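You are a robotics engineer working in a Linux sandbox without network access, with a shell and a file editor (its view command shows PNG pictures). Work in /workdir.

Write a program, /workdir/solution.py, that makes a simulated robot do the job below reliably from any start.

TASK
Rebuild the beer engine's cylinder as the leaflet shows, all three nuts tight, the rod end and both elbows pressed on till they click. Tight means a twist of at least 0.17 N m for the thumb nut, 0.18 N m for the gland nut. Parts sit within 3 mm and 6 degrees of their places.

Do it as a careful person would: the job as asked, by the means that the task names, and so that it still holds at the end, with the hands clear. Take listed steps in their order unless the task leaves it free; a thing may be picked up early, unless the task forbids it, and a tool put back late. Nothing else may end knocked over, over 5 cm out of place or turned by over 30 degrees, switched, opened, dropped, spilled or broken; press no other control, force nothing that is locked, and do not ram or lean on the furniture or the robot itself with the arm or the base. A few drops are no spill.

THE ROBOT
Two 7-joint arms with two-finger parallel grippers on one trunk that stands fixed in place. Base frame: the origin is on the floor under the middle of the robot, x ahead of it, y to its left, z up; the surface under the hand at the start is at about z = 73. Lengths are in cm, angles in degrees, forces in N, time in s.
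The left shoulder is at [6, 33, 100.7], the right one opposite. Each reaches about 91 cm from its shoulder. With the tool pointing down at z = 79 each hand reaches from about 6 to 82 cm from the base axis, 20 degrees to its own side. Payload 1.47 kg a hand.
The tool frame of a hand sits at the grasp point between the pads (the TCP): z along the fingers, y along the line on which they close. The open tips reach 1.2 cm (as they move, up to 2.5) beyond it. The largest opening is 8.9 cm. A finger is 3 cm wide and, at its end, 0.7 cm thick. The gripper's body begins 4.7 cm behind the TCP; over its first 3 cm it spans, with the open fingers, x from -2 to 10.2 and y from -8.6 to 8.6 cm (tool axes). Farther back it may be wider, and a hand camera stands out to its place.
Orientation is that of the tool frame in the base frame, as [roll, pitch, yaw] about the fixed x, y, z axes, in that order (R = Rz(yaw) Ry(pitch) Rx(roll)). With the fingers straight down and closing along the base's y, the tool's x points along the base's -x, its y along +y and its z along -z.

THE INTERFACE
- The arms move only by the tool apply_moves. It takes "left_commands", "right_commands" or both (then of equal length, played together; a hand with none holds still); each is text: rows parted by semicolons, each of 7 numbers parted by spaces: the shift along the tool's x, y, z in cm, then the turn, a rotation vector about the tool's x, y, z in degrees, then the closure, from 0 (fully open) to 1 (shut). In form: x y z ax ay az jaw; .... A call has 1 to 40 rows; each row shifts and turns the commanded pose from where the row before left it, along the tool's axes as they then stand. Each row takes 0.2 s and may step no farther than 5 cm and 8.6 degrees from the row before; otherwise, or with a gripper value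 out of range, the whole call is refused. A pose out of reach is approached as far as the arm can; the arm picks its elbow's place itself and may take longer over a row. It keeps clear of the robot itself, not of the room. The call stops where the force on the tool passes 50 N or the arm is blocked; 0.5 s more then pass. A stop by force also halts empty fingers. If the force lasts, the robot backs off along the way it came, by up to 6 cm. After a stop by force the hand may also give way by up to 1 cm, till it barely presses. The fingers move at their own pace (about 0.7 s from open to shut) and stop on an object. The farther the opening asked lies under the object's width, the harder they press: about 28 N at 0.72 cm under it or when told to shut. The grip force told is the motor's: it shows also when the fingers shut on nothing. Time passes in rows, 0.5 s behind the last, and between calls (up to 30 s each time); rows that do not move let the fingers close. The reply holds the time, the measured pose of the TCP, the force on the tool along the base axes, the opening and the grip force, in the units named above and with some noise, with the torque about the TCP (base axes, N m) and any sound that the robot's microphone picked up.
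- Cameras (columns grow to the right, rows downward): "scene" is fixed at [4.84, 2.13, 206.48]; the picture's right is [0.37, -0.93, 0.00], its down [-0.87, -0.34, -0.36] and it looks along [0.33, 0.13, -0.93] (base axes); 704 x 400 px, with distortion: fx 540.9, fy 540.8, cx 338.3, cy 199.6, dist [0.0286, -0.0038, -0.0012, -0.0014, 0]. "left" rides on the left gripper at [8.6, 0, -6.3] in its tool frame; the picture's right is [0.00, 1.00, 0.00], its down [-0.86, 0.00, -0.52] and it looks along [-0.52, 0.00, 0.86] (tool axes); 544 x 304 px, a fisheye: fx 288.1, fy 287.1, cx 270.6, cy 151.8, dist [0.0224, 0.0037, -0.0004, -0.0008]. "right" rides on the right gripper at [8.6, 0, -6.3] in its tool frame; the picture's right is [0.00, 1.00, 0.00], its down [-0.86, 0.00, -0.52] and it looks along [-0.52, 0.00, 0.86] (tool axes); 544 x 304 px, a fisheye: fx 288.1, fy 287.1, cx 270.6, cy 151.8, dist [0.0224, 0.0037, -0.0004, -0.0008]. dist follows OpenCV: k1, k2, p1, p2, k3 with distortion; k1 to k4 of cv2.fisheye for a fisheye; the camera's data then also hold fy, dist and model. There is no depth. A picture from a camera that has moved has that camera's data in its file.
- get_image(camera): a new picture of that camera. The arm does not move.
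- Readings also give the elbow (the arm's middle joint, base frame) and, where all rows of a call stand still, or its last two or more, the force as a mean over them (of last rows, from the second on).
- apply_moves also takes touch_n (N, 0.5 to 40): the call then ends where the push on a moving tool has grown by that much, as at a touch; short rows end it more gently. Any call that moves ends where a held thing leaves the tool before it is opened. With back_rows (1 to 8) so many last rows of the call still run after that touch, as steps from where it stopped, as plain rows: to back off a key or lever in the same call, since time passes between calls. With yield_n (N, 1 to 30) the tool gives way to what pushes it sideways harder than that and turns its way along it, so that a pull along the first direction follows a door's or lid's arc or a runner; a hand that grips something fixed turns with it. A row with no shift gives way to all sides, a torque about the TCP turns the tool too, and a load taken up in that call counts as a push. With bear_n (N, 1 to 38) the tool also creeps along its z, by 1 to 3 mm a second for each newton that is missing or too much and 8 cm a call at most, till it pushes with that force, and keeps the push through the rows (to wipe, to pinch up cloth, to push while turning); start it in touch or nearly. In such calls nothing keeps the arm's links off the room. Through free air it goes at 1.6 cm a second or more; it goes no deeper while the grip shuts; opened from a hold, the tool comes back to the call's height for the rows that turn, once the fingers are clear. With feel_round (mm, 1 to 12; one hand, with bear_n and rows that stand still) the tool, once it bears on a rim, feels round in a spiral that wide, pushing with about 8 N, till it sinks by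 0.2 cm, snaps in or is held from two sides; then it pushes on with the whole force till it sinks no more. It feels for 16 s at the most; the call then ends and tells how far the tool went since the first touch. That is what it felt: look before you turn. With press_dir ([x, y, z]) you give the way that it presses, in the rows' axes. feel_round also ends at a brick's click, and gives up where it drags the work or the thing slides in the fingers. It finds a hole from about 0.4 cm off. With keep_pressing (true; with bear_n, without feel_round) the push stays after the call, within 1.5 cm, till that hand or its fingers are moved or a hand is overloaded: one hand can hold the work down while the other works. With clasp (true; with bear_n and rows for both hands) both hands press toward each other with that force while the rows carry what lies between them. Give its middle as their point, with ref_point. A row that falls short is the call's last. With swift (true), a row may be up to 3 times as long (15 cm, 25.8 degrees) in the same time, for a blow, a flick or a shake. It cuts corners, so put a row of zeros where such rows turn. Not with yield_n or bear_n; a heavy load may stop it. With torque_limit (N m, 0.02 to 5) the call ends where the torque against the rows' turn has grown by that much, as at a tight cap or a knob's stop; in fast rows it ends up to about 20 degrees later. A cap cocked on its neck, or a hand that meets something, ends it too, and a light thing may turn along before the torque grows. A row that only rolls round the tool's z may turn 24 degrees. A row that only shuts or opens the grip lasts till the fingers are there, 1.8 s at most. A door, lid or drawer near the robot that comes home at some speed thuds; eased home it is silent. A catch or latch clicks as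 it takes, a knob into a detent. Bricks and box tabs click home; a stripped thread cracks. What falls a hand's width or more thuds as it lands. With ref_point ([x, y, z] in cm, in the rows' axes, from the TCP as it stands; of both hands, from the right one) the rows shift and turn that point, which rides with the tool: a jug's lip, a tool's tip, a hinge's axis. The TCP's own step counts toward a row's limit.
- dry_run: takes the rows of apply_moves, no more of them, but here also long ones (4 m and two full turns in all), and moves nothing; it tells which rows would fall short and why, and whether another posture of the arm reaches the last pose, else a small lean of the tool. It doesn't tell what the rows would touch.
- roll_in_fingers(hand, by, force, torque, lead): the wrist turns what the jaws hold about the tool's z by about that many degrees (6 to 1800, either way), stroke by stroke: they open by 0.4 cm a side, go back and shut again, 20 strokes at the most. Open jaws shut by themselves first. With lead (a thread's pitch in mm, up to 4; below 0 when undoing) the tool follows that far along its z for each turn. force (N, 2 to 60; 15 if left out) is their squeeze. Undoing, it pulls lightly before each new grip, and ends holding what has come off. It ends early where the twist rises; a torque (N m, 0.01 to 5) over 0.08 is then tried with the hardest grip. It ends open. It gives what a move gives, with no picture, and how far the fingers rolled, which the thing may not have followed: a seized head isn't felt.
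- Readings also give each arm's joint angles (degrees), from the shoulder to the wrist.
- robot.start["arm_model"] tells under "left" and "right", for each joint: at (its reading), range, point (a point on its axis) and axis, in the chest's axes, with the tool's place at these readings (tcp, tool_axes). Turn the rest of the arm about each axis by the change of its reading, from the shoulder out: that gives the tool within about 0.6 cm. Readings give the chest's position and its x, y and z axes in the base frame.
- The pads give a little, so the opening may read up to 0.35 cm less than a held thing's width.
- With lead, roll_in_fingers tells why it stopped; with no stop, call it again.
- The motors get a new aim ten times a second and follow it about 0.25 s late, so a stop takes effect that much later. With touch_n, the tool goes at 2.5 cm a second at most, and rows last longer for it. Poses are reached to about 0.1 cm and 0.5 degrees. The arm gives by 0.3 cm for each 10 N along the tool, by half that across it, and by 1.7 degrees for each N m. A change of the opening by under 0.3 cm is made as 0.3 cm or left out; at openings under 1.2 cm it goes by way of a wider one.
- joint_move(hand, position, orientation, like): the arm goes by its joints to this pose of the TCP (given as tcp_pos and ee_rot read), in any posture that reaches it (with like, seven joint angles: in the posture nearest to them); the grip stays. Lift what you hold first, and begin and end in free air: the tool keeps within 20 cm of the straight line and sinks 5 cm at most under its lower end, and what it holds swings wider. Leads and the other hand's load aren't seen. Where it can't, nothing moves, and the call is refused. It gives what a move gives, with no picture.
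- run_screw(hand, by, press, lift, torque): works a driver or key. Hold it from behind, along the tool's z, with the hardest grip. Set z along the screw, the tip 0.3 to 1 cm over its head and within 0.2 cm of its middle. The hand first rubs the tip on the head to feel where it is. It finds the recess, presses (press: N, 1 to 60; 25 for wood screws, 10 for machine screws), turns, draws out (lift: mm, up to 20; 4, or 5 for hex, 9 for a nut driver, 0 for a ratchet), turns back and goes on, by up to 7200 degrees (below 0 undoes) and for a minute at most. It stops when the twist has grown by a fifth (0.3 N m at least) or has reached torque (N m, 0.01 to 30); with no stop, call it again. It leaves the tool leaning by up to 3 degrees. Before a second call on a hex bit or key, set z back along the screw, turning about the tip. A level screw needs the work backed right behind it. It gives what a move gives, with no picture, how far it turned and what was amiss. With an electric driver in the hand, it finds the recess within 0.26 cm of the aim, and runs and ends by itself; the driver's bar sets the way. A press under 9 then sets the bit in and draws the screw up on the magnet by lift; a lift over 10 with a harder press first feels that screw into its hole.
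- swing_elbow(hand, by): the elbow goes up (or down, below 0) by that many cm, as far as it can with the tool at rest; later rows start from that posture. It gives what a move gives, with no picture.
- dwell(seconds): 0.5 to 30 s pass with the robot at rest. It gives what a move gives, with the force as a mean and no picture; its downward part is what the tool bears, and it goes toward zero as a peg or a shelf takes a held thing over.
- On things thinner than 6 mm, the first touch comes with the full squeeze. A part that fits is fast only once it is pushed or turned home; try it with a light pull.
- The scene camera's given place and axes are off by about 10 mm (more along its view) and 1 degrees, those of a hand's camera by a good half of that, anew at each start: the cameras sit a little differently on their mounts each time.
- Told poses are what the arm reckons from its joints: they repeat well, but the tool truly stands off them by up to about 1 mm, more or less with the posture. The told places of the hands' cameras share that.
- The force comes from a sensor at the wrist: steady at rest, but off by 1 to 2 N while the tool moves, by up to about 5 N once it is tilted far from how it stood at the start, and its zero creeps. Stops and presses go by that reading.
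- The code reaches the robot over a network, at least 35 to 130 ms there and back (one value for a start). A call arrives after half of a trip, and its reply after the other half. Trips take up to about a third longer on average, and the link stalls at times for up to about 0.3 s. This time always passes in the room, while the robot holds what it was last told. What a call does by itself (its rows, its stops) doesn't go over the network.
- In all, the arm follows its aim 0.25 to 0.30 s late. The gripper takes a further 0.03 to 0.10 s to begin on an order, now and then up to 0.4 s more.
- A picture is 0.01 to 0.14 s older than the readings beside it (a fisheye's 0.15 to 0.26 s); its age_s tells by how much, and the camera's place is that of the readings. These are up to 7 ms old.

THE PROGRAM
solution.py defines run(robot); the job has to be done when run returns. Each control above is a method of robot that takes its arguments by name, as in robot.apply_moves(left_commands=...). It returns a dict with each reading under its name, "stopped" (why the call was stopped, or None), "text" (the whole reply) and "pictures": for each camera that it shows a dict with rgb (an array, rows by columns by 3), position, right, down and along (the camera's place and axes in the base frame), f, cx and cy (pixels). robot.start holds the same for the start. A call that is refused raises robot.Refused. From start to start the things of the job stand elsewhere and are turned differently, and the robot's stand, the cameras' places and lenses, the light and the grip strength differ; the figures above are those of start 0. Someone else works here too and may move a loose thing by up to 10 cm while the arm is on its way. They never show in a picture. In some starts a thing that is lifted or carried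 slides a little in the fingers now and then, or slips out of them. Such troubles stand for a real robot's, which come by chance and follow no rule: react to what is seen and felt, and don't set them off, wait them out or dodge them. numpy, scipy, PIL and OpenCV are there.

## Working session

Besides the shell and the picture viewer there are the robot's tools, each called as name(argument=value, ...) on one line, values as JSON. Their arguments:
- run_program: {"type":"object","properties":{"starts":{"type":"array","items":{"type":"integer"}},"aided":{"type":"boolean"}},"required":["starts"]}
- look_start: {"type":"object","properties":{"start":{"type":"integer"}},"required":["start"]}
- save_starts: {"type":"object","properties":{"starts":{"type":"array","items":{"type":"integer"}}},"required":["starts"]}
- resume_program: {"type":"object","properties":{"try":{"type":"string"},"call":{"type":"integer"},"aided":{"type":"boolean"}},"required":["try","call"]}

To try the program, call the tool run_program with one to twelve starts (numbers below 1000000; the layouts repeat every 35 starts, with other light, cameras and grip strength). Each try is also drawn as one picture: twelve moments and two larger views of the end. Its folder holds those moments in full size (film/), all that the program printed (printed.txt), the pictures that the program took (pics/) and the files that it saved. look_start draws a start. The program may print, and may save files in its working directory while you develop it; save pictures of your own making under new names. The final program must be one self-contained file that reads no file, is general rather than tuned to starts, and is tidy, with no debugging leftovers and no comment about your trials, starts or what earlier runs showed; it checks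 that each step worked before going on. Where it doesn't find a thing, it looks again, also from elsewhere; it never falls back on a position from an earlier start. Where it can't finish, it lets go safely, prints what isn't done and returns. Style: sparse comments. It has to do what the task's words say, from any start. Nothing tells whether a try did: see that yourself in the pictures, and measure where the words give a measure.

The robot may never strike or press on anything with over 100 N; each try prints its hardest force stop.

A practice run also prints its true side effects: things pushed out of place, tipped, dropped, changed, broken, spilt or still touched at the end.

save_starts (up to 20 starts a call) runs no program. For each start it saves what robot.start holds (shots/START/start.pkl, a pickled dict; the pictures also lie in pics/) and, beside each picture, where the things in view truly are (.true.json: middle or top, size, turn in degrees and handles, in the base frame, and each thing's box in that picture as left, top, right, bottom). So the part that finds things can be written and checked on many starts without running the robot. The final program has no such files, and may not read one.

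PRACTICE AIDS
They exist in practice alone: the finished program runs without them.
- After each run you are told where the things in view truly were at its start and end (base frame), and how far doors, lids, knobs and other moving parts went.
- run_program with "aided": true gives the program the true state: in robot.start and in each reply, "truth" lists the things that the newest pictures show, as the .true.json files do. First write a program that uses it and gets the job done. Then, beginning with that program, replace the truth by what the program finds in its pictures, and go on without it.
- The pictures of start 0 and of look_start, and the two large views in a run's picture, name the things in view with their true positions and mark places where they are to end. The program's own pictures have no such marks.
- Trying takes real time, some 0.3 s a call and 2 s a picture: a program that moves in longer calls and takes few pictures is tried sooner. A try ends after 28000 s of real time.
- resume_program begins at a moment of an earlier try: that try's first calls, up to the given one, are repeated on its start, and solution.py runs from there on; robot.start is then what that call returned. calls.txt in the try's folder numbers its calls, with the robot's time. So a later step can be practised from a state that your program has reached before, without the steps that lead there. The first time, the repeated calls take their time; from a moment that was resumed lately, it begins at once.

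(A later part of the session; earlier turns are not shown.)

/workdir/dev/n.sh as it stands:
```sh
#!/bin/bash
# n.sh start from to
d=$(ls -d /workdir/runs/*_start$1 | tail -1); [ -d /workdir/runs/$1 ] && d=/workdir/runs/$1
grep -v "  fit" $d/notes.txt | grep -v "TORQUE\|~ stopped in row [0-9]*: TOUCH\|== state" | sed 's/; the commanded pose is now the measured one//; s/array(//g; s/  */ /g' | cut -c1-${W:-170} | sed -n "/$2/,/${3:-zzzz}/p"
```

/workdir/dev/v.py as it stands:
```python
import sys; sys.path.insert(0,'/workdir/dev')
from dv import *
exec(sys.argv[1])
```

```bash
cd /workdir; sed -n 60,175p dev/dv.py; python3 dev/v.py "show_fits(4,176,250,sc=310)"
```

```text
        o=O(); o.__dict__.update(zip(s.names,x)); return o

if os.path.exists('/tmp/m.png'): os.remove('/tmp/m.png')

def pose_of(r,h): return frame(r[h+'_tcp_pos'],Rotation.from_euler('xyz',r[h+'_ee_rot'],degrees=True).as_matrix())
def rundir(k):
    return sorted(glob.glob(f'/workdir/runs/*_start{k}'))[-1] if isinstance(k,int) else glob.glob(f'/workdir/runs/{k}*')[0]
def load_log(k): return sum((pickle.load(open(f,'rb')) for f in sorted(glob.glob(rundir(k)+'/log*.pkl'))),[])
def log_shots(log,mounts=None):
    mounts=mounts or {h:np.zeros(6) for h in HANDS+('scene',)}
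    out=[];last=log[0][2]
    for i,(name,kw,r) in enumerate(log):
        if isinstance(r,dict) and 'left_tcp_pos' in r: last=r
        if name=='get_image':
            c=kw['camera']
            s=Shot(r['pictures'][c],mounts[c]) if c=='scene' else Shot(r['pictures'][c],mounts[c],pose_of(last,c),last[c+'_opening'])
            s.cam=c;s.call=i;s.truth=r.get('truth'); out.append(s)
    return out
def survey_data(k):
    f=f'/tmp/sv_{k}.pkl'
    log=pickle.load(open(sorted(glob.glob(f'/workdir/runs/*_start{k}'))[0]+'/log.pkl','rb'))
    if os.path.exists(f):
        mounts,base=pickle.load(open(f,'rb')); shots=log_shots(log,mounts)
    else:
        shots=log_shots(log); base=pickle.load(open('/tmp/fix.pkl','rb'))[k%35]; base[2,3]=73
        mounts={'scene':np.zeros(6)}
        for h in HANDS:
            m=[s for s in shots if s.cam==h]
            if m: base=calibrate(m,base).pose; mounts[h]=m[0].mount
        pickle.dump((mounts,base),open(f,'wb')); shots=log_shots(log,mounts)
    st=log[0][2]; truth={}
    for r in [st]+[r for n,_,r in log if n=='get_image']:
        tr=r.get('truth') or []
        for t in (tr if isinstance(tr,list) else sum(tr.values(),[])): truth[(t['name'],tuple(t['centre']))]=t
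    return [s for s in shots if s.cam!='scene'],base,[t for t in truth.values() if 'stopper' not in t['name']],[s for s in shots if s.cam=='scene']
def show_fits(k,lo=0,hi=10**9,sc=380,tags=None,plain=False):
    log=load_log(k); b,fits=pickle.load(open(rundir(k)+'/fits.pkl','rb')); ims=[];labs=[]
    for n,tag,call,uv,share in fits:
        if not lo<=n<=hi or (tags and tag not in tags) or call<=b: continue
        r=log[call-b][2]; rgb=list(r['pictures'].values())[0]['rgb']
        l=np.maximum(uv.min(0)-25,0).astype(int); h=np.minimum(uv.max(0)+25,(544,304)).astype(int)
        im=(255*(rgb[l[1]:h[1],l[0]:h[0],::-1]/255.)**0.75).astype(np.uint8); f=sc/max(im.shape[:2])
        im=cv2.resize(im,None,fx=f,fy=f,interpolation=cv2.INTER_CUBIC)
        if not plain:
          for p in uv: cv2.circle(im,tuple(np.round(((p-l+.5)*f-.5)*16).astype(int)),14,(255,0,255),-1,cv2.LINE_AA,4)
        ims.append(im[::-1,::-1]); labs.append(f'{call} {tag} {share:.2f}')
    tile(ims,labels=labs)
def show_pics(k,calls=None,lo=0,hi=10**9,f=0.85):
    log=load_log(k); b,_=pickle.load(open(rundir(k)+'/fits.pkl','rb')); ims=[];labs=[]
    for i,(n,kw,r) in enumerate(log):
        if n=='get_image' and (i+b in calls if calls else lo<=i+b<=hi):
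            im=(255*(list(r['pictures'].values())[0]['rgb'][...,::-1]/255.)**0.75).astype(np.uint8)
            im=cv2.resize(im,None,fx=f,fy=f,interpolation=cv2.INTER_CUBIC)
            ims.append(im if kw['camera']=='scene' else im[::-1,::-1]); labs.append(i+b)
    tile(ims,labels=labs)
def truths(k,name,lo=0,hi=10**9):
    log=load_log(k); b,_=pickle.load(open(rundir(k)+'/fits.pkl','rb')); last=None
    for i,(n,kw,r) in enumerate(log):
        if isinstance(r,dict) and lo<=i+b<=hi:
            t=[(t['centre'],t['yaw'],t['tilt']) for t in r.get('truth') or [] if t['name'].endswith(name)]
            if t and t!=last: print(i+b,n,t); last=t
def calls(k,lo,hi,h='left'):
    log=load_log(k); b,_=pickle.load(open(rundir(k)+'/fits.pkl','rb'))
    for i,(n,kw,r) in enumerate(log):
        if not lo<=i+b<=hi: continue
        if n=='get_image': print(i+b,'pic',kw['camera']); continue
        if isinstance(r,str): print(i+b,n,'REFUSED',r); continue
        rows=(kw.get(h+'_commands') or '').split(';')
        print(i+b,n[:5],len(rows),{a:(round(v,2) if isinstance(v,float) else v) for a,v in kw.items() if 'commands' not in a} or '',np.round(r[h+'_tcp_pos'],2),np.round(r[h+'_ee_rot'],1),'op',r[h+'_opening'],r[h+'_grasp_force'],'F',r[h+'_wrist_force'],'M',r[h+'_moment'],'STOP' if r.get('stopped') else '')
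def run_state(k):
    fs=glob.glob(rundir(k)+'/state_*.pkl') or glob.glob('/workdir/runs/009*/state_survey.pkl')
    return pickle.load(open(fs[0],'rb'))
def run_shots(k,st=None):
    st=st or run_state(k); log=load_log(k); b,_=pickle.load(open(rundir(k)+'/fits.pkl','rb'))
    m={h['name']:h['mount'] for h in st['hands']}; m['scene']=np.zeros(6)
    return {s.call+b:s for s in log_shots(log,m)}, {h['name']:h['base'] for h in st['hands']}

def cell_of(k,tag='00'):
    d=rundir(k); st=pickle.load(open(f'{d}/state_{tag}.pkl','rb')); log=load_log(k)
    class R: pass
    r=R(); r.start=dict(log[0][2],arm_model=st['model']); c=Job(r)
    for h,x in zip(c.hands,st['hands']): h.__dict__.update(x)
    for t,x in zip(c.things,st['things']): t.__dict__.update(x)
    c.workers=[h for h in c.hands if h.name in st['workers']]; c.floor=st['floor']
    c.plan=Plan(st['origin'],(-36,34),(-42,58),0.2); c.top=np.unpackbits(st['top'])[:c.plan.P[...,0].size].reshape(c.plan.P.shape[:2])
    b,_=pickle.load(open(d+'/fits.pkl','rb'))
    m={h.name:h.mount for h in c.hands}; m['scene']=np.zeros(6)
    c.log={i+b:x for i,x in enumerate(log)}
    return c,{s.call+b:s for s in log_shots(log,m)}
def part_of(c,name,i=0): return [p for p in c.parts if p.name==name][i]
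def draw_on(shots,part,pose=None,sc=380):
    T=part.pose if pose is None else pose; ims=[]
    for s in shots:
        try: ims.append(draw([Sight(s,part.solids,lambda x,s=s: inv(s.place())@T,clear=part.name=='barrel')],0,sc,25))
        except Exception as e: pass
    return ims
def cell_no_log(k,tag):
    d=rundir(k); st=pickle.load(open(f'{d}/state_{tag}.pkl','rb')); n=int(d.split('start')[-1])
    class R: pass
    r=R(); r.start=dict(pickle.load(open(f'/workdir/shots/{n%35}/start.pkl','rb')),arm_model=st['model']); c=Job(r)
    for h,x in zip(c.hands,st['hands']):
        h.__dict__.update(x); put_hand(h,h.aim)
    for t,x in zip(c.things,st['things']): t.__dict__.update(x)
    c.workers=[h for h in c.hands if h.name in st['workers']]; c.floor=st['floor']
    c.plan=Plan(st['origin'],(-36,34),(-42,58),0.2); c.top=np.unpackbits(st['top'])[:c.plan.P[...,0].size].reshape(c.plan.P.shape[:2])
    return c
def put_hand(h,T):
    r=h.cell.reply; h.aim=T; r[h.name+'_tcp_pos']=T[:3,3]; r[h.name+'_ee_rot']=Rotation.from_matrix(T[:3,:3]).as_euler('xyz',degrees=True)
    r[h.name+'_opening']=h.asked; r[h.name+'_joint angles']=h.chain.solve([T])[0][0]
```

View /tmp/m.png

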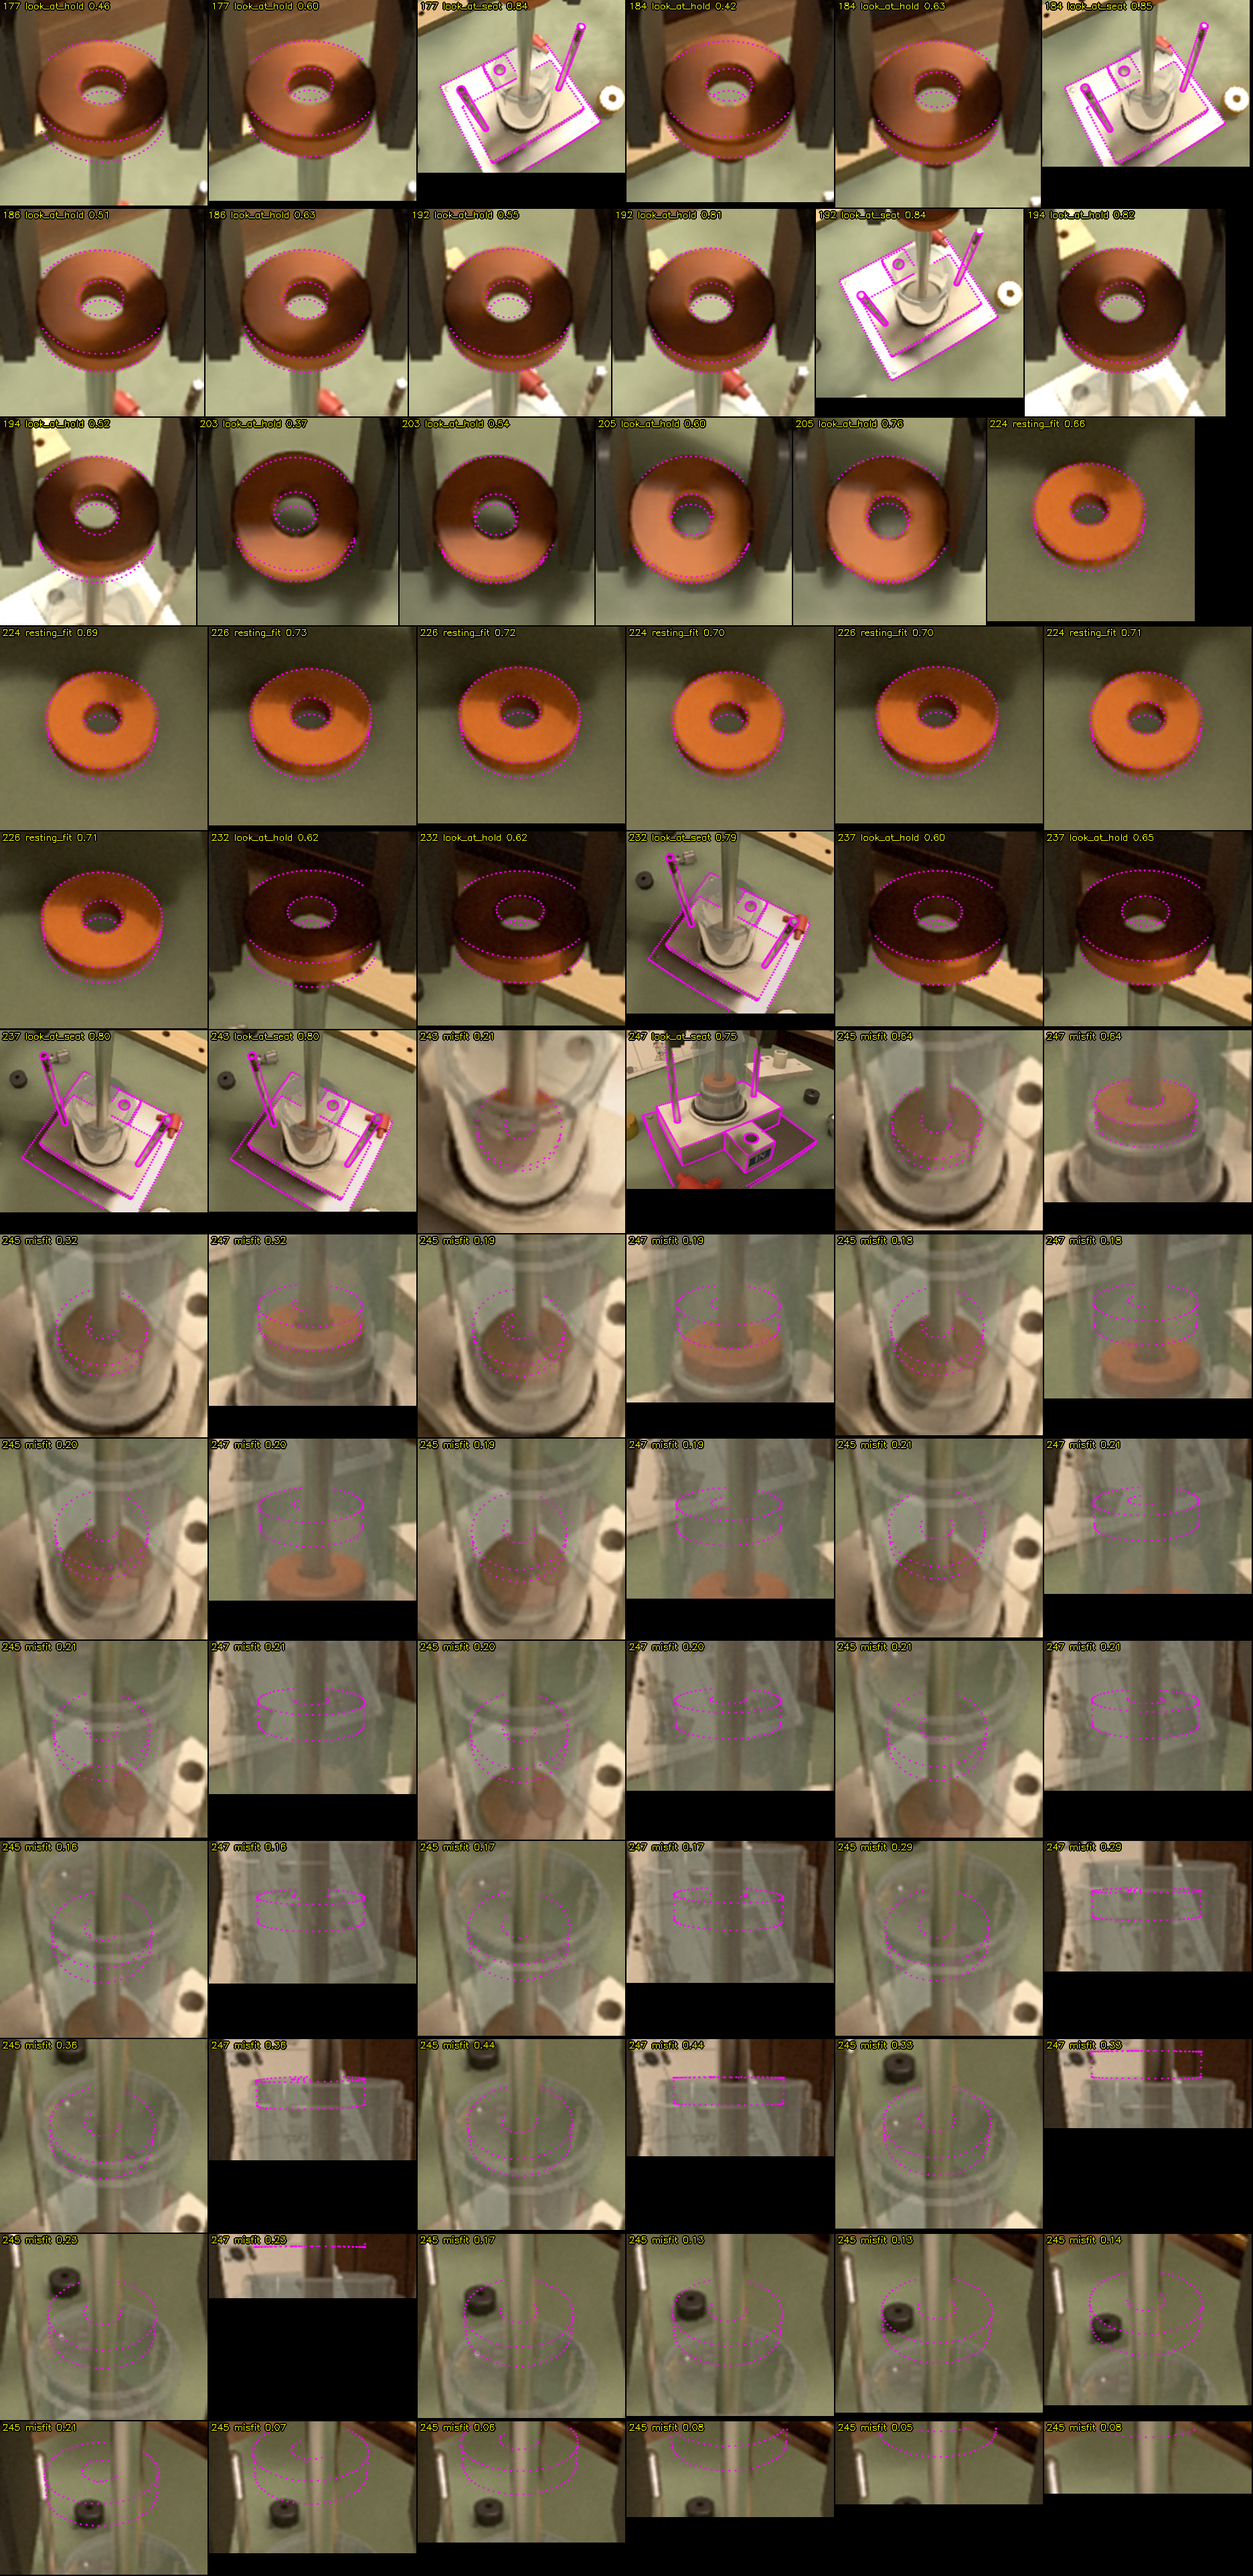

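```bash
cd /workdir; python3 dev/v.py "
c,sh=cell_of(4,'06')
ims=[]
f=part_of(c,'piston flap')
for n in (247,260,264,226,177,232):
    s=sh[n]; t=[t for t in s.truth if t['name']=='piston flap']
    if not t: continue
    t=t[0]; print(n,t['centre'],t['size'],t['tilt'],t['foot_top_z'])
    uv=s.pixel(np.array(t['centre'])); r=int(2.6*s.focal[0]/norm(s.place()[:3,3]-t['centre']))
    u,v=uv.astype(int); im=s.rgb[max(v-r,0):v+r,max(u-r,0):u+r,::-1]
    im=(255*(im/255.)**0.7).astype(np.uint8)
    ims.append(cv2.resize(im,None,fx=300/r,fy=300/r,interpolation=cv2.INTER_CUBIC)[::-1,::-1])
tile(ims)
"; dev/n.sh 6 "# flap" "zzzz" | head -70
```

```text
247 [60.7, -3.0, 79.4] [3.4, 3.4, 0.8] 0 [79.0, 79.8]
260 [60.7, -3.0, 79.4] [3.4, 3.4, 0.8] 0 [79.0, 79.8]
264 [60.7, -3.0, 79.4] [3.4, 3.4, 0.8] 0 [79.0, 79.8]
226 [40.8, 17.0, 73.4] [3.4, 3.4, 0.8] 0 [73.0, 73.8]
177 [60.7, -3.1, 99.3] [3.4, 3.4, 0.8] 0 [98.9, 99.7]
232 [60.8, -2.9, 99.4] [3.4, 3.4, 0.8] 0 [99.0, 99.8]
[194] # flap
[198] tip [-0.11 -0.08 0. ] (-0.1,-0.2,3.2-24.2 y-69 t0)
[198] move piston flap left p10 w3.4 s4.0 
[206] close True 3.15 8.6 err [-0.06 0.03 -0. ] tilt 0/0
[208] ~ heard: thud | stopped in row 13: the held thing left the tool
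[208] trouble the piston flap has left the fingers
[208] !! flap: the piston flap has left the fingers
[215] seated piston flap (6.5,9.0,-0.2-1.7 y43 t13) saw None merit 0.00 n 0
[215] trouble the piston flap is not on its seat
[225] sought [('piston flap', [6.5, 8.9, 0.4]), 0, '(6.5,9.0,-0.2-1.7 y43 t13)')] merit 0.62 n 171
[229] tip [-0.16 -0.05 0. ] (-0.1,-0.2,3.2-24.2 y-69 t0)
[229] move piston flap left p0 w3.4 s3.4 
[237] close True 3.2 8.5 err [0.18 0.4 0.4 ] tilt 14/0
[240] hold err [0.19 0.01 0.1 ] tilt 14/13
[242] hold err [ 0.29 -0.05 0.39] tilt 7/0
[246] lower 17.65 [-0.3 0.14 0.7 ] err [ 0.27 -0.08 0.3 ] tilt 7/1
[248] hold err [0.23 0.01 0.34] tilt 7/1
[252] lower 17.54 [-0.16 -0.02 0.88] err [ 0.26 -0.09 0.33] tilt 7/0
[254] hold err [ 0.28 -0. 0.36] tilt 7/0
[257] lower 17.56 [0.01 0.07 0.56] err [ 0.2 -0.06 0.31] tilt 8/0
[257] trouble the piston flap does not go in
[257] !! flap: the piston flap does not go in
[261] hold err [0.23 0.02 0.3 ] tilt 8/0
[266] lower 0.35 [ 0.17 -0.25 0.33] err [ 0.21 -0.02 0.32] tilt 8/0
[272] tip [-0.14 -0.06 0. ] (-0.1,-0.2,3.2-24.2 y-69 t0)
[272] move piston flap left p0 w3.4 s4.2 
[280] close True 3.2 7.7 err [-0.03 0.01 -0. ] tilt 0/0
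[283] hold err [-0.01 0.03 0.06] tilt 1/0
[286] lower 17.94 [-0.35 -0.2 0.01] err [0.03 0.03 0.01] tilt 0/0
[288] hold err [-0.02 0.08 -0. ] tilt 0/0
[293] lower 12.78 [-0.07 0.1 0.1 ] err [-0.07 0.09 -0.02] tilt 0/0
[294] ~ heard: thud
[296] seated piston flap (-0.1,-0.2,6.0-6.8 y-32 t0) saw None merit 0.11 n 61
[300] seated piston flap (-0.1,-0.2,6.0-6.8 y-32 t0) saw ([ 0. , 0.09, -0.12]), 'tilt 0 yaw 0.0') merit 0.00 n 0
[300] # upper_seal
[300] move barrel seal right p50 w0.6 s2.3 
[316] sought [('barrel seal', [-20.2, 31.4, 0.3]), 0, '(-20.3,31.5,0.0-0.7 y31 t0)')] merit 0.66 n 131
[316] move barrel seal right p50 w0.6 s2.2 
[327] close True 0.47 25.7 err [ 0.07 -0.15 0.17] tilt 2/0
[329] ~ heard: thud | stopped in row 9: the held thing left the tool
[329] trouble the barrel seal has left the fingers
[329] !! upper_seal: the barrel seal has left the fingers
[343] sought [('barrel seal', [-13.2, 18.2, 0.3]), 0, '(-13.4,18.3,0.0-0.7 y3 t0)')] merit 0.59 n 365
[343] move barrel seal left p50 w0.6 s2.2 
[351] close True 0.53 26.3 err [-0.03 0.26 0.18] tilt 3/0
[354] hold err [-0.1 0.1 0.24] tilt 6/0
[358] lower 0.45 [-0.25 -0.13 2.67] err [-0.12 0.08 0.2 ] tilt 6/0
[361] seated barrel seal (-0.0,-0.0,14.6-15.8 y15 t3) saw ([0.03, 0.02, 0.43]), 'tilt 3 yaw 0.0') merit 0.85 n 211
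[375] press True 0.49:6 -0.18:5 -0.19:9 -0.23:12 -0.28:17 -0.28:21 -0.26:4 -0.24:2 
[376] ~ stopped in row 2: the held thing left the tool
[379] seated barrel seal (-0.8,0.4,11.5-17.7 y24 t43) saw None merit 0.12 n 233
[383] seated barrel seal (-0.8,0.4,11.5-17.7 y24 t43) saw None merit 0.00 n 0
[383] trouble the barrel seal is not on its seat
[383] !! upper_seal: the barrel seal is not on its seat
[387] seated barrel seal (-0.8,0.4,11.5-17.7 y24 t43) saw None merit 0.00 n 0
[387] trouble the barrel seal is not on its seat
[431] trouble not found: barrel seal
[431] !! upper_seal: not found: barrel seal
[465] trouble not found: barrel seal
[465] !! upper_seal: not found: barrel seal
[501] trouble not found: barrel seal
[501] !! upper_seal: not found: barrel seal
[535] trouble not found: barrel seal
[535] !! upper_seal: not found: barrel seal
[535] !! NOT DONE upper_seal
[536] !! real 1214 cpu 138
```

View /tmp/m.png

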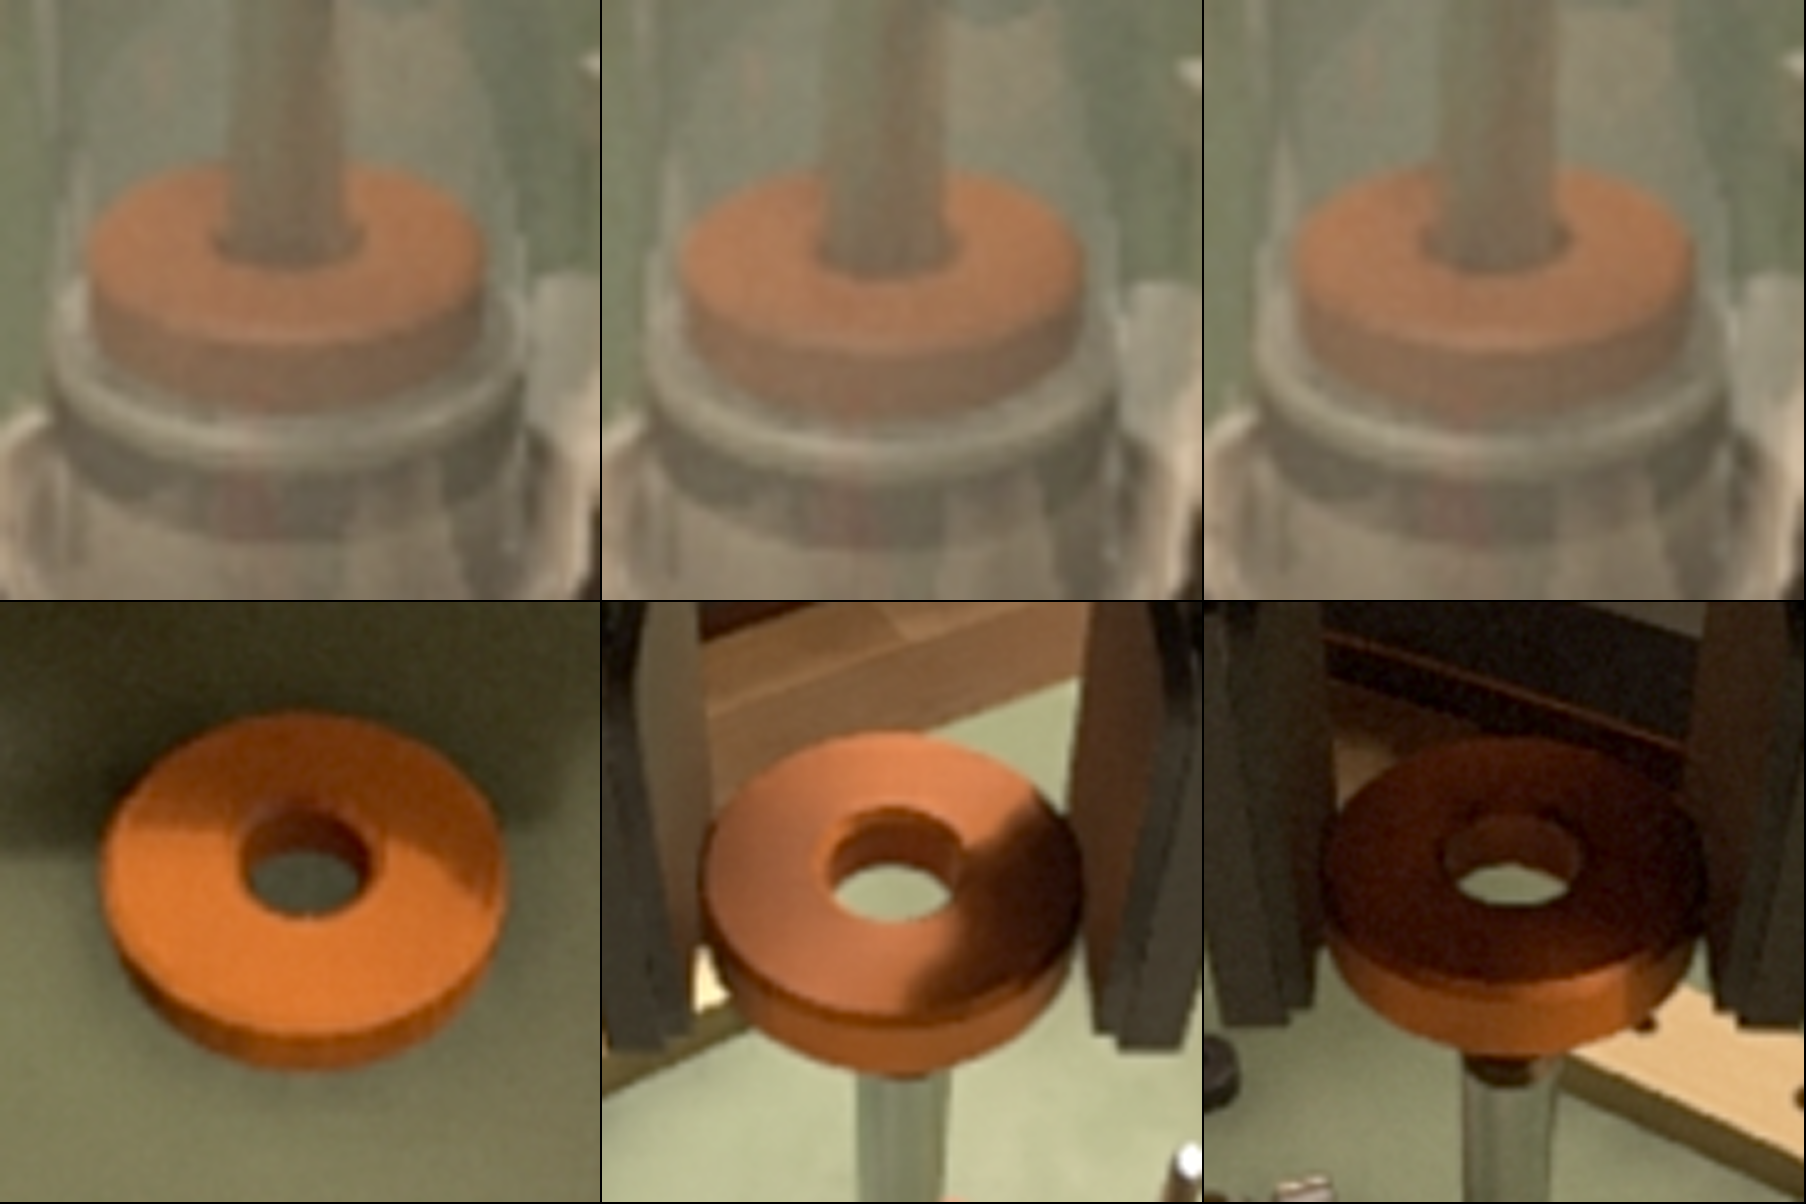

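```bash
cd /workdir; sed -n '/^class Lathe/,/^class Box/p' src/a_geom.py; for s in 9 14; do echo "=== $s"; dev/n.sh $s "# barrel" "zzzz" | head -62; done
```

```text
class Lathe:
    """A solid of revolution about its z; outline and bore are lists of (z, radius)."""

    def __init__(self, outline, bore=None, at=None, rims=None):
        self.outline = np.array(outline, float)
        self.bore = None if bore is None else np.array(bore, float)
        self.at = np.eye(4) if at is None else at
        self.back = inv(self.at)
        mouths = [] if bore is None else [bore[0], bore[-1]]
        self.rims = list(outline) + mouths if rims is None else rims

    def depth(self, P):
        """Roughly the distance of the points from the solid; below zero inside it."""
        x, y, z = np.moveaxis(carry(self.back, P), -1, 0)
        r = np.hypot(x, y)
        side = r - np.interp(z, *self.outline.T)
        if self.bore is not None:
            side = np.maximum(side, np.interp(z, *self.bore.T) - r)
        ends = np.maximum(self.outline[0, 0] - z, z - self.outline[-1, 0])
        return np.where((side > 0) & (ends > 0), np.hypot(side, ends), np.maximum(side, ends))

    def edges(self, eye, step):
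        ex, ey, ez = carry(self.back, eye)
        P, T = [], []
        for z, r in self.rims:
            a = np.linspace(0, 2 * np.pi, max(16, int(6.3 * r / step)), endpoint=False)
            c, s = np.cos(a), np.sin(a)
            P.append(np.stack([r * c, r * s, z + 0 * a], 1))
            T.append(np.stack([-s, c, 0 * a], 1))
        for (z0, r0), (z1, r1) in zip(self.outline, self.outline[1:]):
            if z1 - z0 < 0.05:
                continue
            k = (r0 + (r1 - r0) / (z1 - z0) * (ez - z0)) / (math.hypot(ex, ey) + 1e-9)
            if abs(k) >= 1:
                continue
            n = max(1, int((z1 - z0) / step))
            t = (np.arange(n)[:, None] + 0.5) / n
            for a in math.atan2(ey, ex) + math.acos(k) * np.array([1, -1]):
                p0 = np.array([r0 * math.cos(a), r0 * math.sin(a), z0])
                p1 = np.array([r1 * math.cos(a), r1 * math.sin(a), z1])
                P.append(p0 + t * (p1 - p0))
                T.append(np.tile(unit(p1 - p0), (n, 1)))
        if not P:
            return np.zeros((0, 3)), np.zeros((0, 3))
        return carry(self.at, np.vstack(P)), np.vstack(T) @ self.at[:3, :3].T


class Box:
=== 9
[133] # barrel
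[133] move barrel left p10 w5.4 s3.1 
[141] close True 5.31 27.3 err [-0.03 -0. 0.02] tilt 0/0
[144] hold err [-0.07 -0.1 -0.51] tilt 1/0
[147] lower 1.13 [ 0.01 -0.06 0.02] err [-0.05 -0.1 -0.55] tilt 1/0
[153] sidestep True [65.78 12.33] err [-0.01 -0.06 -0.56] tilt 0/0
[154] lower 0.87 [-0.02 -0.08 -0.33] err [-0.1 -0.07 -0.49] tilt 0/0
[160] sidestep True [65.78 12.33] err [ 0.01 -0.06 -0.49] tilt 0/0
[161] lower 0.52 [ 0.28 -0.18 1.57] err [ 0. -0.13 -0.54] tilt 0/0
[166] sidestep True [65.88 12.24] err [-0.1 -0.11 -0.48] tilt 0/0
[167] lower 0.80 [ 0.29 -0.33 0.54] err [-0.1 -0.11 -0.52] tilt 0/0
[173] sidestep True [65.88 12.24] err [-0.01 -0.08 -0.56] tilt 0/0
[174] lower 0.53 [ 0.79 -0.83 2.04] err [-0.04 -0.09 -0.55] tilt 0/0
[178] sidestep True [66. 12.21] err [-0.11 -0.1 -0.54] tilt 1/0
[179] lower 0.93 [ 1.74 -0.55 1.64] err [-0.02 -0.11 -0.55] tilt 0/0
[183] sidestep True [65.88 12.18] err [-0.07 -0.08 -0.47] tilt 0/0
[184] lower 1.04 [-0.02 -0.03 0.22] err [-0.1 -0.06 -0.57] tilt 0/0
[190] sidestep True [65.88 12.18] err [-0.07 -0.07 -0.52] tilt 0/0
[192] hold err [-0.06 -0.06 -0.54] tilt 0/0
[195] lower 0.54 [0.04 0.32 1.5 ] err [-0.06 -0.08 -0.56] tilt 0/0
[200] sidestep True [65.75 12.37] err [-0.07 -0.04 -0.51] tilt 0/0
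[201] lower 0.53 [-0.52 0.06 2.14] err [-0. -0.02 -0.55] tilt 0/0
[206] sidestep True [65.88 12.36] err [-0.08 -0.11 -0.52] tilt 0/0
[207] lower 0.54 [0.22 0.05 1.89] err [-0.09 -0.11 -0.56] tilt 0/0
[212] sidestep True [65.92 12.24] err [-0.06 -0.09 -0.56] tilt 0/0
[213] lower 0.92 [ 0.89 -1.1 0.91] err [-0.08 -0.05 -0.54] tilt 0/0
[219] sidestep True [65.92 12.24] err [-0.07 -0.01 -0.48] tilt 0/0
[220] lower 0.52 [ 0.79 -1. 1.91] err [-0.04 -0.02 -0.54] tilt 0/0
[225] sidestep True [66.03 12.31] err [-0. -0.04 -0.56] tilt 0/0
[226] lower 0.83 [ 0.93 -0.42 1.44] err [-0.08 -0.03 -0.55] tilt 0/0
[232] sidestep True [66.03 12.31] err [-0.04 -0.06 -0.5 ] tilt 0/0
[233] lower 0.52 [ 0.63 -0.52 1.94] err [ 0. -0.05 -0.54] tilt 0/0
[237] sidestep True [66. 12.44] err [-0.01 -0.06 -0.47] tilt 0/0
[239] hold err [-0.09 -0.32 -0.16] tilt 1/3
[242] lower 0.68 [-0.01 0.08 1.5 ] err [-0.13 -0.28 -0.1 ] tilt 3/0
[247] sidestep True [65.92 12.25] err [-0.17 -0.22 -0.05] tilt 3/0
[248] lower 0.66 [-0.41 -0.13 1.22] err [-0.13 -0.25 -0.08] tilt 3/0
[253] sidestep True [65.8 12.31] err [-0.15 -0.27 -0.06] tilt 3/0
[254] lower 0.65 [0.2 0.03 1.55] err [-0.14 -0.28 -0.07] tilt 3/0
[259] sidestep True [65.92 12.36] err [-0.15 -0.29 -0.09] tilt 3/0
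[260] lower 0.68 [-0.11 0.33 1.46] err [-0.18 -0.26 -0.1 ] tilt 3/0
[265] sidestep True [66.03 12.44] err [-0.11 -0.26 -0.05] tilt 3/0
[266] lower 0.65 [-0.17 -0.17 1.27] err [-0.15 -0.28 -0.07] tilt 3/0
[271] sidestep True [65.91 12.5 ] err [-0.1 -0.23 -0.13] tilt 3/0
[272] lower 0.63 [0.15 0.09 1.75] err [-0.18 -0.3 -0.05] tilt 3/0
[277] sidestep True [66.03 12.56] err [-0.2 -0.3 -0.06] tilt 3/0
[278] lower 0.47 [0.13 0.48 0.84] err [-0.19 -0.24 -0.09] tilt 3/0
[283] sidestep True [66.03 12.69] err [-0.13 -0.31 -0.09] tilt 3/0
[283] trouble the barrel does not go in
[283] !! barrel: the barrel does not go in
[287] hold err [ 0.28 -0.12 -0.07] tilt 3/0
[291] lower 0.12 [-0.2 0.26 1.3 ] err [ 0.25 -0.14 -0.07] tilt 3/0
[293] move barrel left p0 w5.4 s3.3 
[301] close True 5.28 22.4 err [ 0.29 -0. 0.02] tilt 0/0
[304] hold err [ 0.15 -0.29 0.01] tilt 0/0
[307] lower 0.57 [-0.32 0.19 1.28] err [ 0.17 -0.36 -0. ] tilt 1/0
[312] sidestep True [65.69 12.16] err [ 0.12 -0.35 0.06] tilt 0/0
[313] lower 0.45 [-0.19 0.17 1.15] err [ 0.2 -0.31 0.02] tilt 0/0
[319] sidestep True [65.69 12.16] err [ 0.11 -0.32 0.03] tilt 0/0
[320] lower -0.06 [0.11 0.67 1.25] err [ 0.15 -0.26 0.03] tilt 1/0
[326] press True -0.06:6 -0.07:8 -0.08:12 -0.10:16 -0.10:4 -0.10:1 err [ 0.12 -0.29 0.07] tilt 1/0
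[329] seated barrel (0.0,-0.1,3.3-15.1 y-139 t1) saw ([ 0.01, -0.01, -0.25]), 'tilt 0 yaw 0.0') merit 0.27 n 276
=== 14
[144] # barrel
[144] move barrel left p10 w5.4 s4.0 
[152] close True 5.31 23.0 err [-0.02 -0.02 0.02] tilt 0/0
[155] hold err [-0.04 -0.09 0.01] tilt 0/0
[158] lower -0.03 [-0.39 0.75 2.7 ] err [-0.07 -0.03 0.07] tilt 0/0
[165] press True -0.04:6 -0.04:9 -0.06:13 -0.06:17 -0.06:4 -0.06:3 -0.06:2 err [-0.02 -0.13 0.1 ] tilt 0/0
[168] seated barrel (0.0,-0.0,3.3-15.0 y-170 t0) saw ([-0.02, 0. , -0.19]), 'tilt 1 yaw 0.0') merit 0.21 n 281
[168] # piston
[168] move piston left p10 w1.0 s4.1 
[176] close True 0.99 27.5 err [ 0.01 -0.07 -0. ] tilt 0/0
[179] hold err [-0.01 -0.14 -0. ] tilt 0/0
[184] lower -0.02 [0.11 0.05 1.66] err [ 0.03 -0.03 -0.01] tilt 0/0
[187] seated piston (0.1,-0.1,3.2-24.2 y125 t0) saw ([ 0.1 , -0. , -0.04]), 'tilt 1 yaw 0.0') merit 0.45 n 214
[187] # flap
[193] tip [ 0.07 -0.08 0. ] (0.1,-0.1,3.2-24.2 y125 t0)
[193] move piston flap right p10 w3.4 s4.0 
[206] close True 3.26 6.4 err [-0.06 -0.05 -0. ] tilt 0/0
[209] hold err [-0.02 -0.01 -0.03] tilt 0/0
[212] lower 12.83 [ 0.16 -0.07 0.1 ] err [ 0. -0.04 0.02] tilt 0/0
[215] seated piston flap (0.0,-0.1,6.0-6.8 y-179 t0) saw ([-0.01, -0. , -0.18]), 'tilt 0 yaw -0.0') merit 0.38 n 42
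[215] # upper_seal
[215] move barrel seal left p50 w0.6 s2.2 
[228] close True 0.45 25.7 err [-0.03 0.01 0.09] tilt 0/0
[231] hold err [-0.01 -0.07 0.05] tilt 0/1
[236] lower 0.49 [0.4 0.17 0.49] err [-0.03 -0.07 0.06] tilt 1/0
[239] seated barrel seal (-0.1,-0.0,14.9-15.7 y101 t1) saw ([ 0.07, -0.02, 0.38]), 'tilt 2 yaw 0.0') merit 0.85 n 216
[254] press True 0.53:6 0.44:11 -0.11:9 -0.15:12 -0.87:7 -0.87:3 
[257] seated barrel seal (-1.2,-4.1,19.9-26.2 y100 t47) saw None merit 0.04 n 242
[264] seated barrel seal (-2.8,3.8,15.4-22.6 y-61 t57) saw None merit 0.00 n 0
[264] trouble the barrel seal is not on its seat
[264] !! upper_seal: the barrel seal is not on its seat
[268] seated barrel seal (-3.0,3.4,16.2-22.5 y-83 t49) saw None merit 0.00 n 0
[268] trouble the barrel seal is not on its seat
[269] ~ stopped in row 7: the held thing left the tool
[318] sought [('barrel seal', [-20.6, -16.6, 0.3]), 0, '(-20.6,-16.6,0.0-0.7 y1 t180)')] merit 0.49 n 520
[318] move barrel seal left p50 w0.6 s2.1 
[326] close True 0.51 26.2 err [-0.39 -0.07 0.09] tilt 178/0
[328] ~ stopped in row 9: the force on the tool passed its limit at 62 N (the readings are from after the stop)
[328] trouble the left hand was stopped on its way: stopped in row 9 (left hand): the force on the tool passed its limit at 62 N (the readings are from after the stop)
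[328] !! upper_seal: the left hand was stopped on its way: stopped in row 9 (left hand): the force on the tool passed its limit at 62 N (the readings are from after the s
[331] hold err [-0.05 -0. 0.14] tilt 169/17
[333] hold err [0.03 0.06 0.14] tilt 172/0
[336] lower -0.11 [ 0.41 -0.69 1.34] err [0.02 0.05 0.36] tilt 176/0
[338] move barrel seal right p50 w0.6 s2.2 
[349] close True 0.48 26.0 err [-0.33 -0.03 0.07] tilt 179/0
[352] hold err [ 0.07 -0.03 -0.06] tilt 180/2
[357] lower 0.19 [-0.19 0.17 0.09] err [ 0. 0.03 -0.04] tilt 178/0
[360] seated barrel seal (0.3,-0.1,2.9-8.9 y-57 t120) saw None merit 0.07 n 207
[366] seated barrel seal (0.3,-0.1,2.9-8.9 y-57 t120) saw None merit 0.06 n 54
[366] trouble the barrel seal is not on its seat
[366] !! upper_seal: the barrel seal is not on its seat
[370] seated barrel seal (0.3,-0.1,2.9-8.9 y-57 t120) saw None merit 0.26 n 49
[370] trouble the barrel seal is not on its seat
[421] trouble not found: barrel seal
[421] !! upper_seal: not found: barrel seal
[465] trouble not found: barrel seal
[465] !! upper_seal: not found: barrel seal
[501] trouble not found: barrel seal
[501] !! upper_seal: not found: barrel seal
[501] !! NOT DONE upper_seal
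[502] !! real 1207 cpu 125
```

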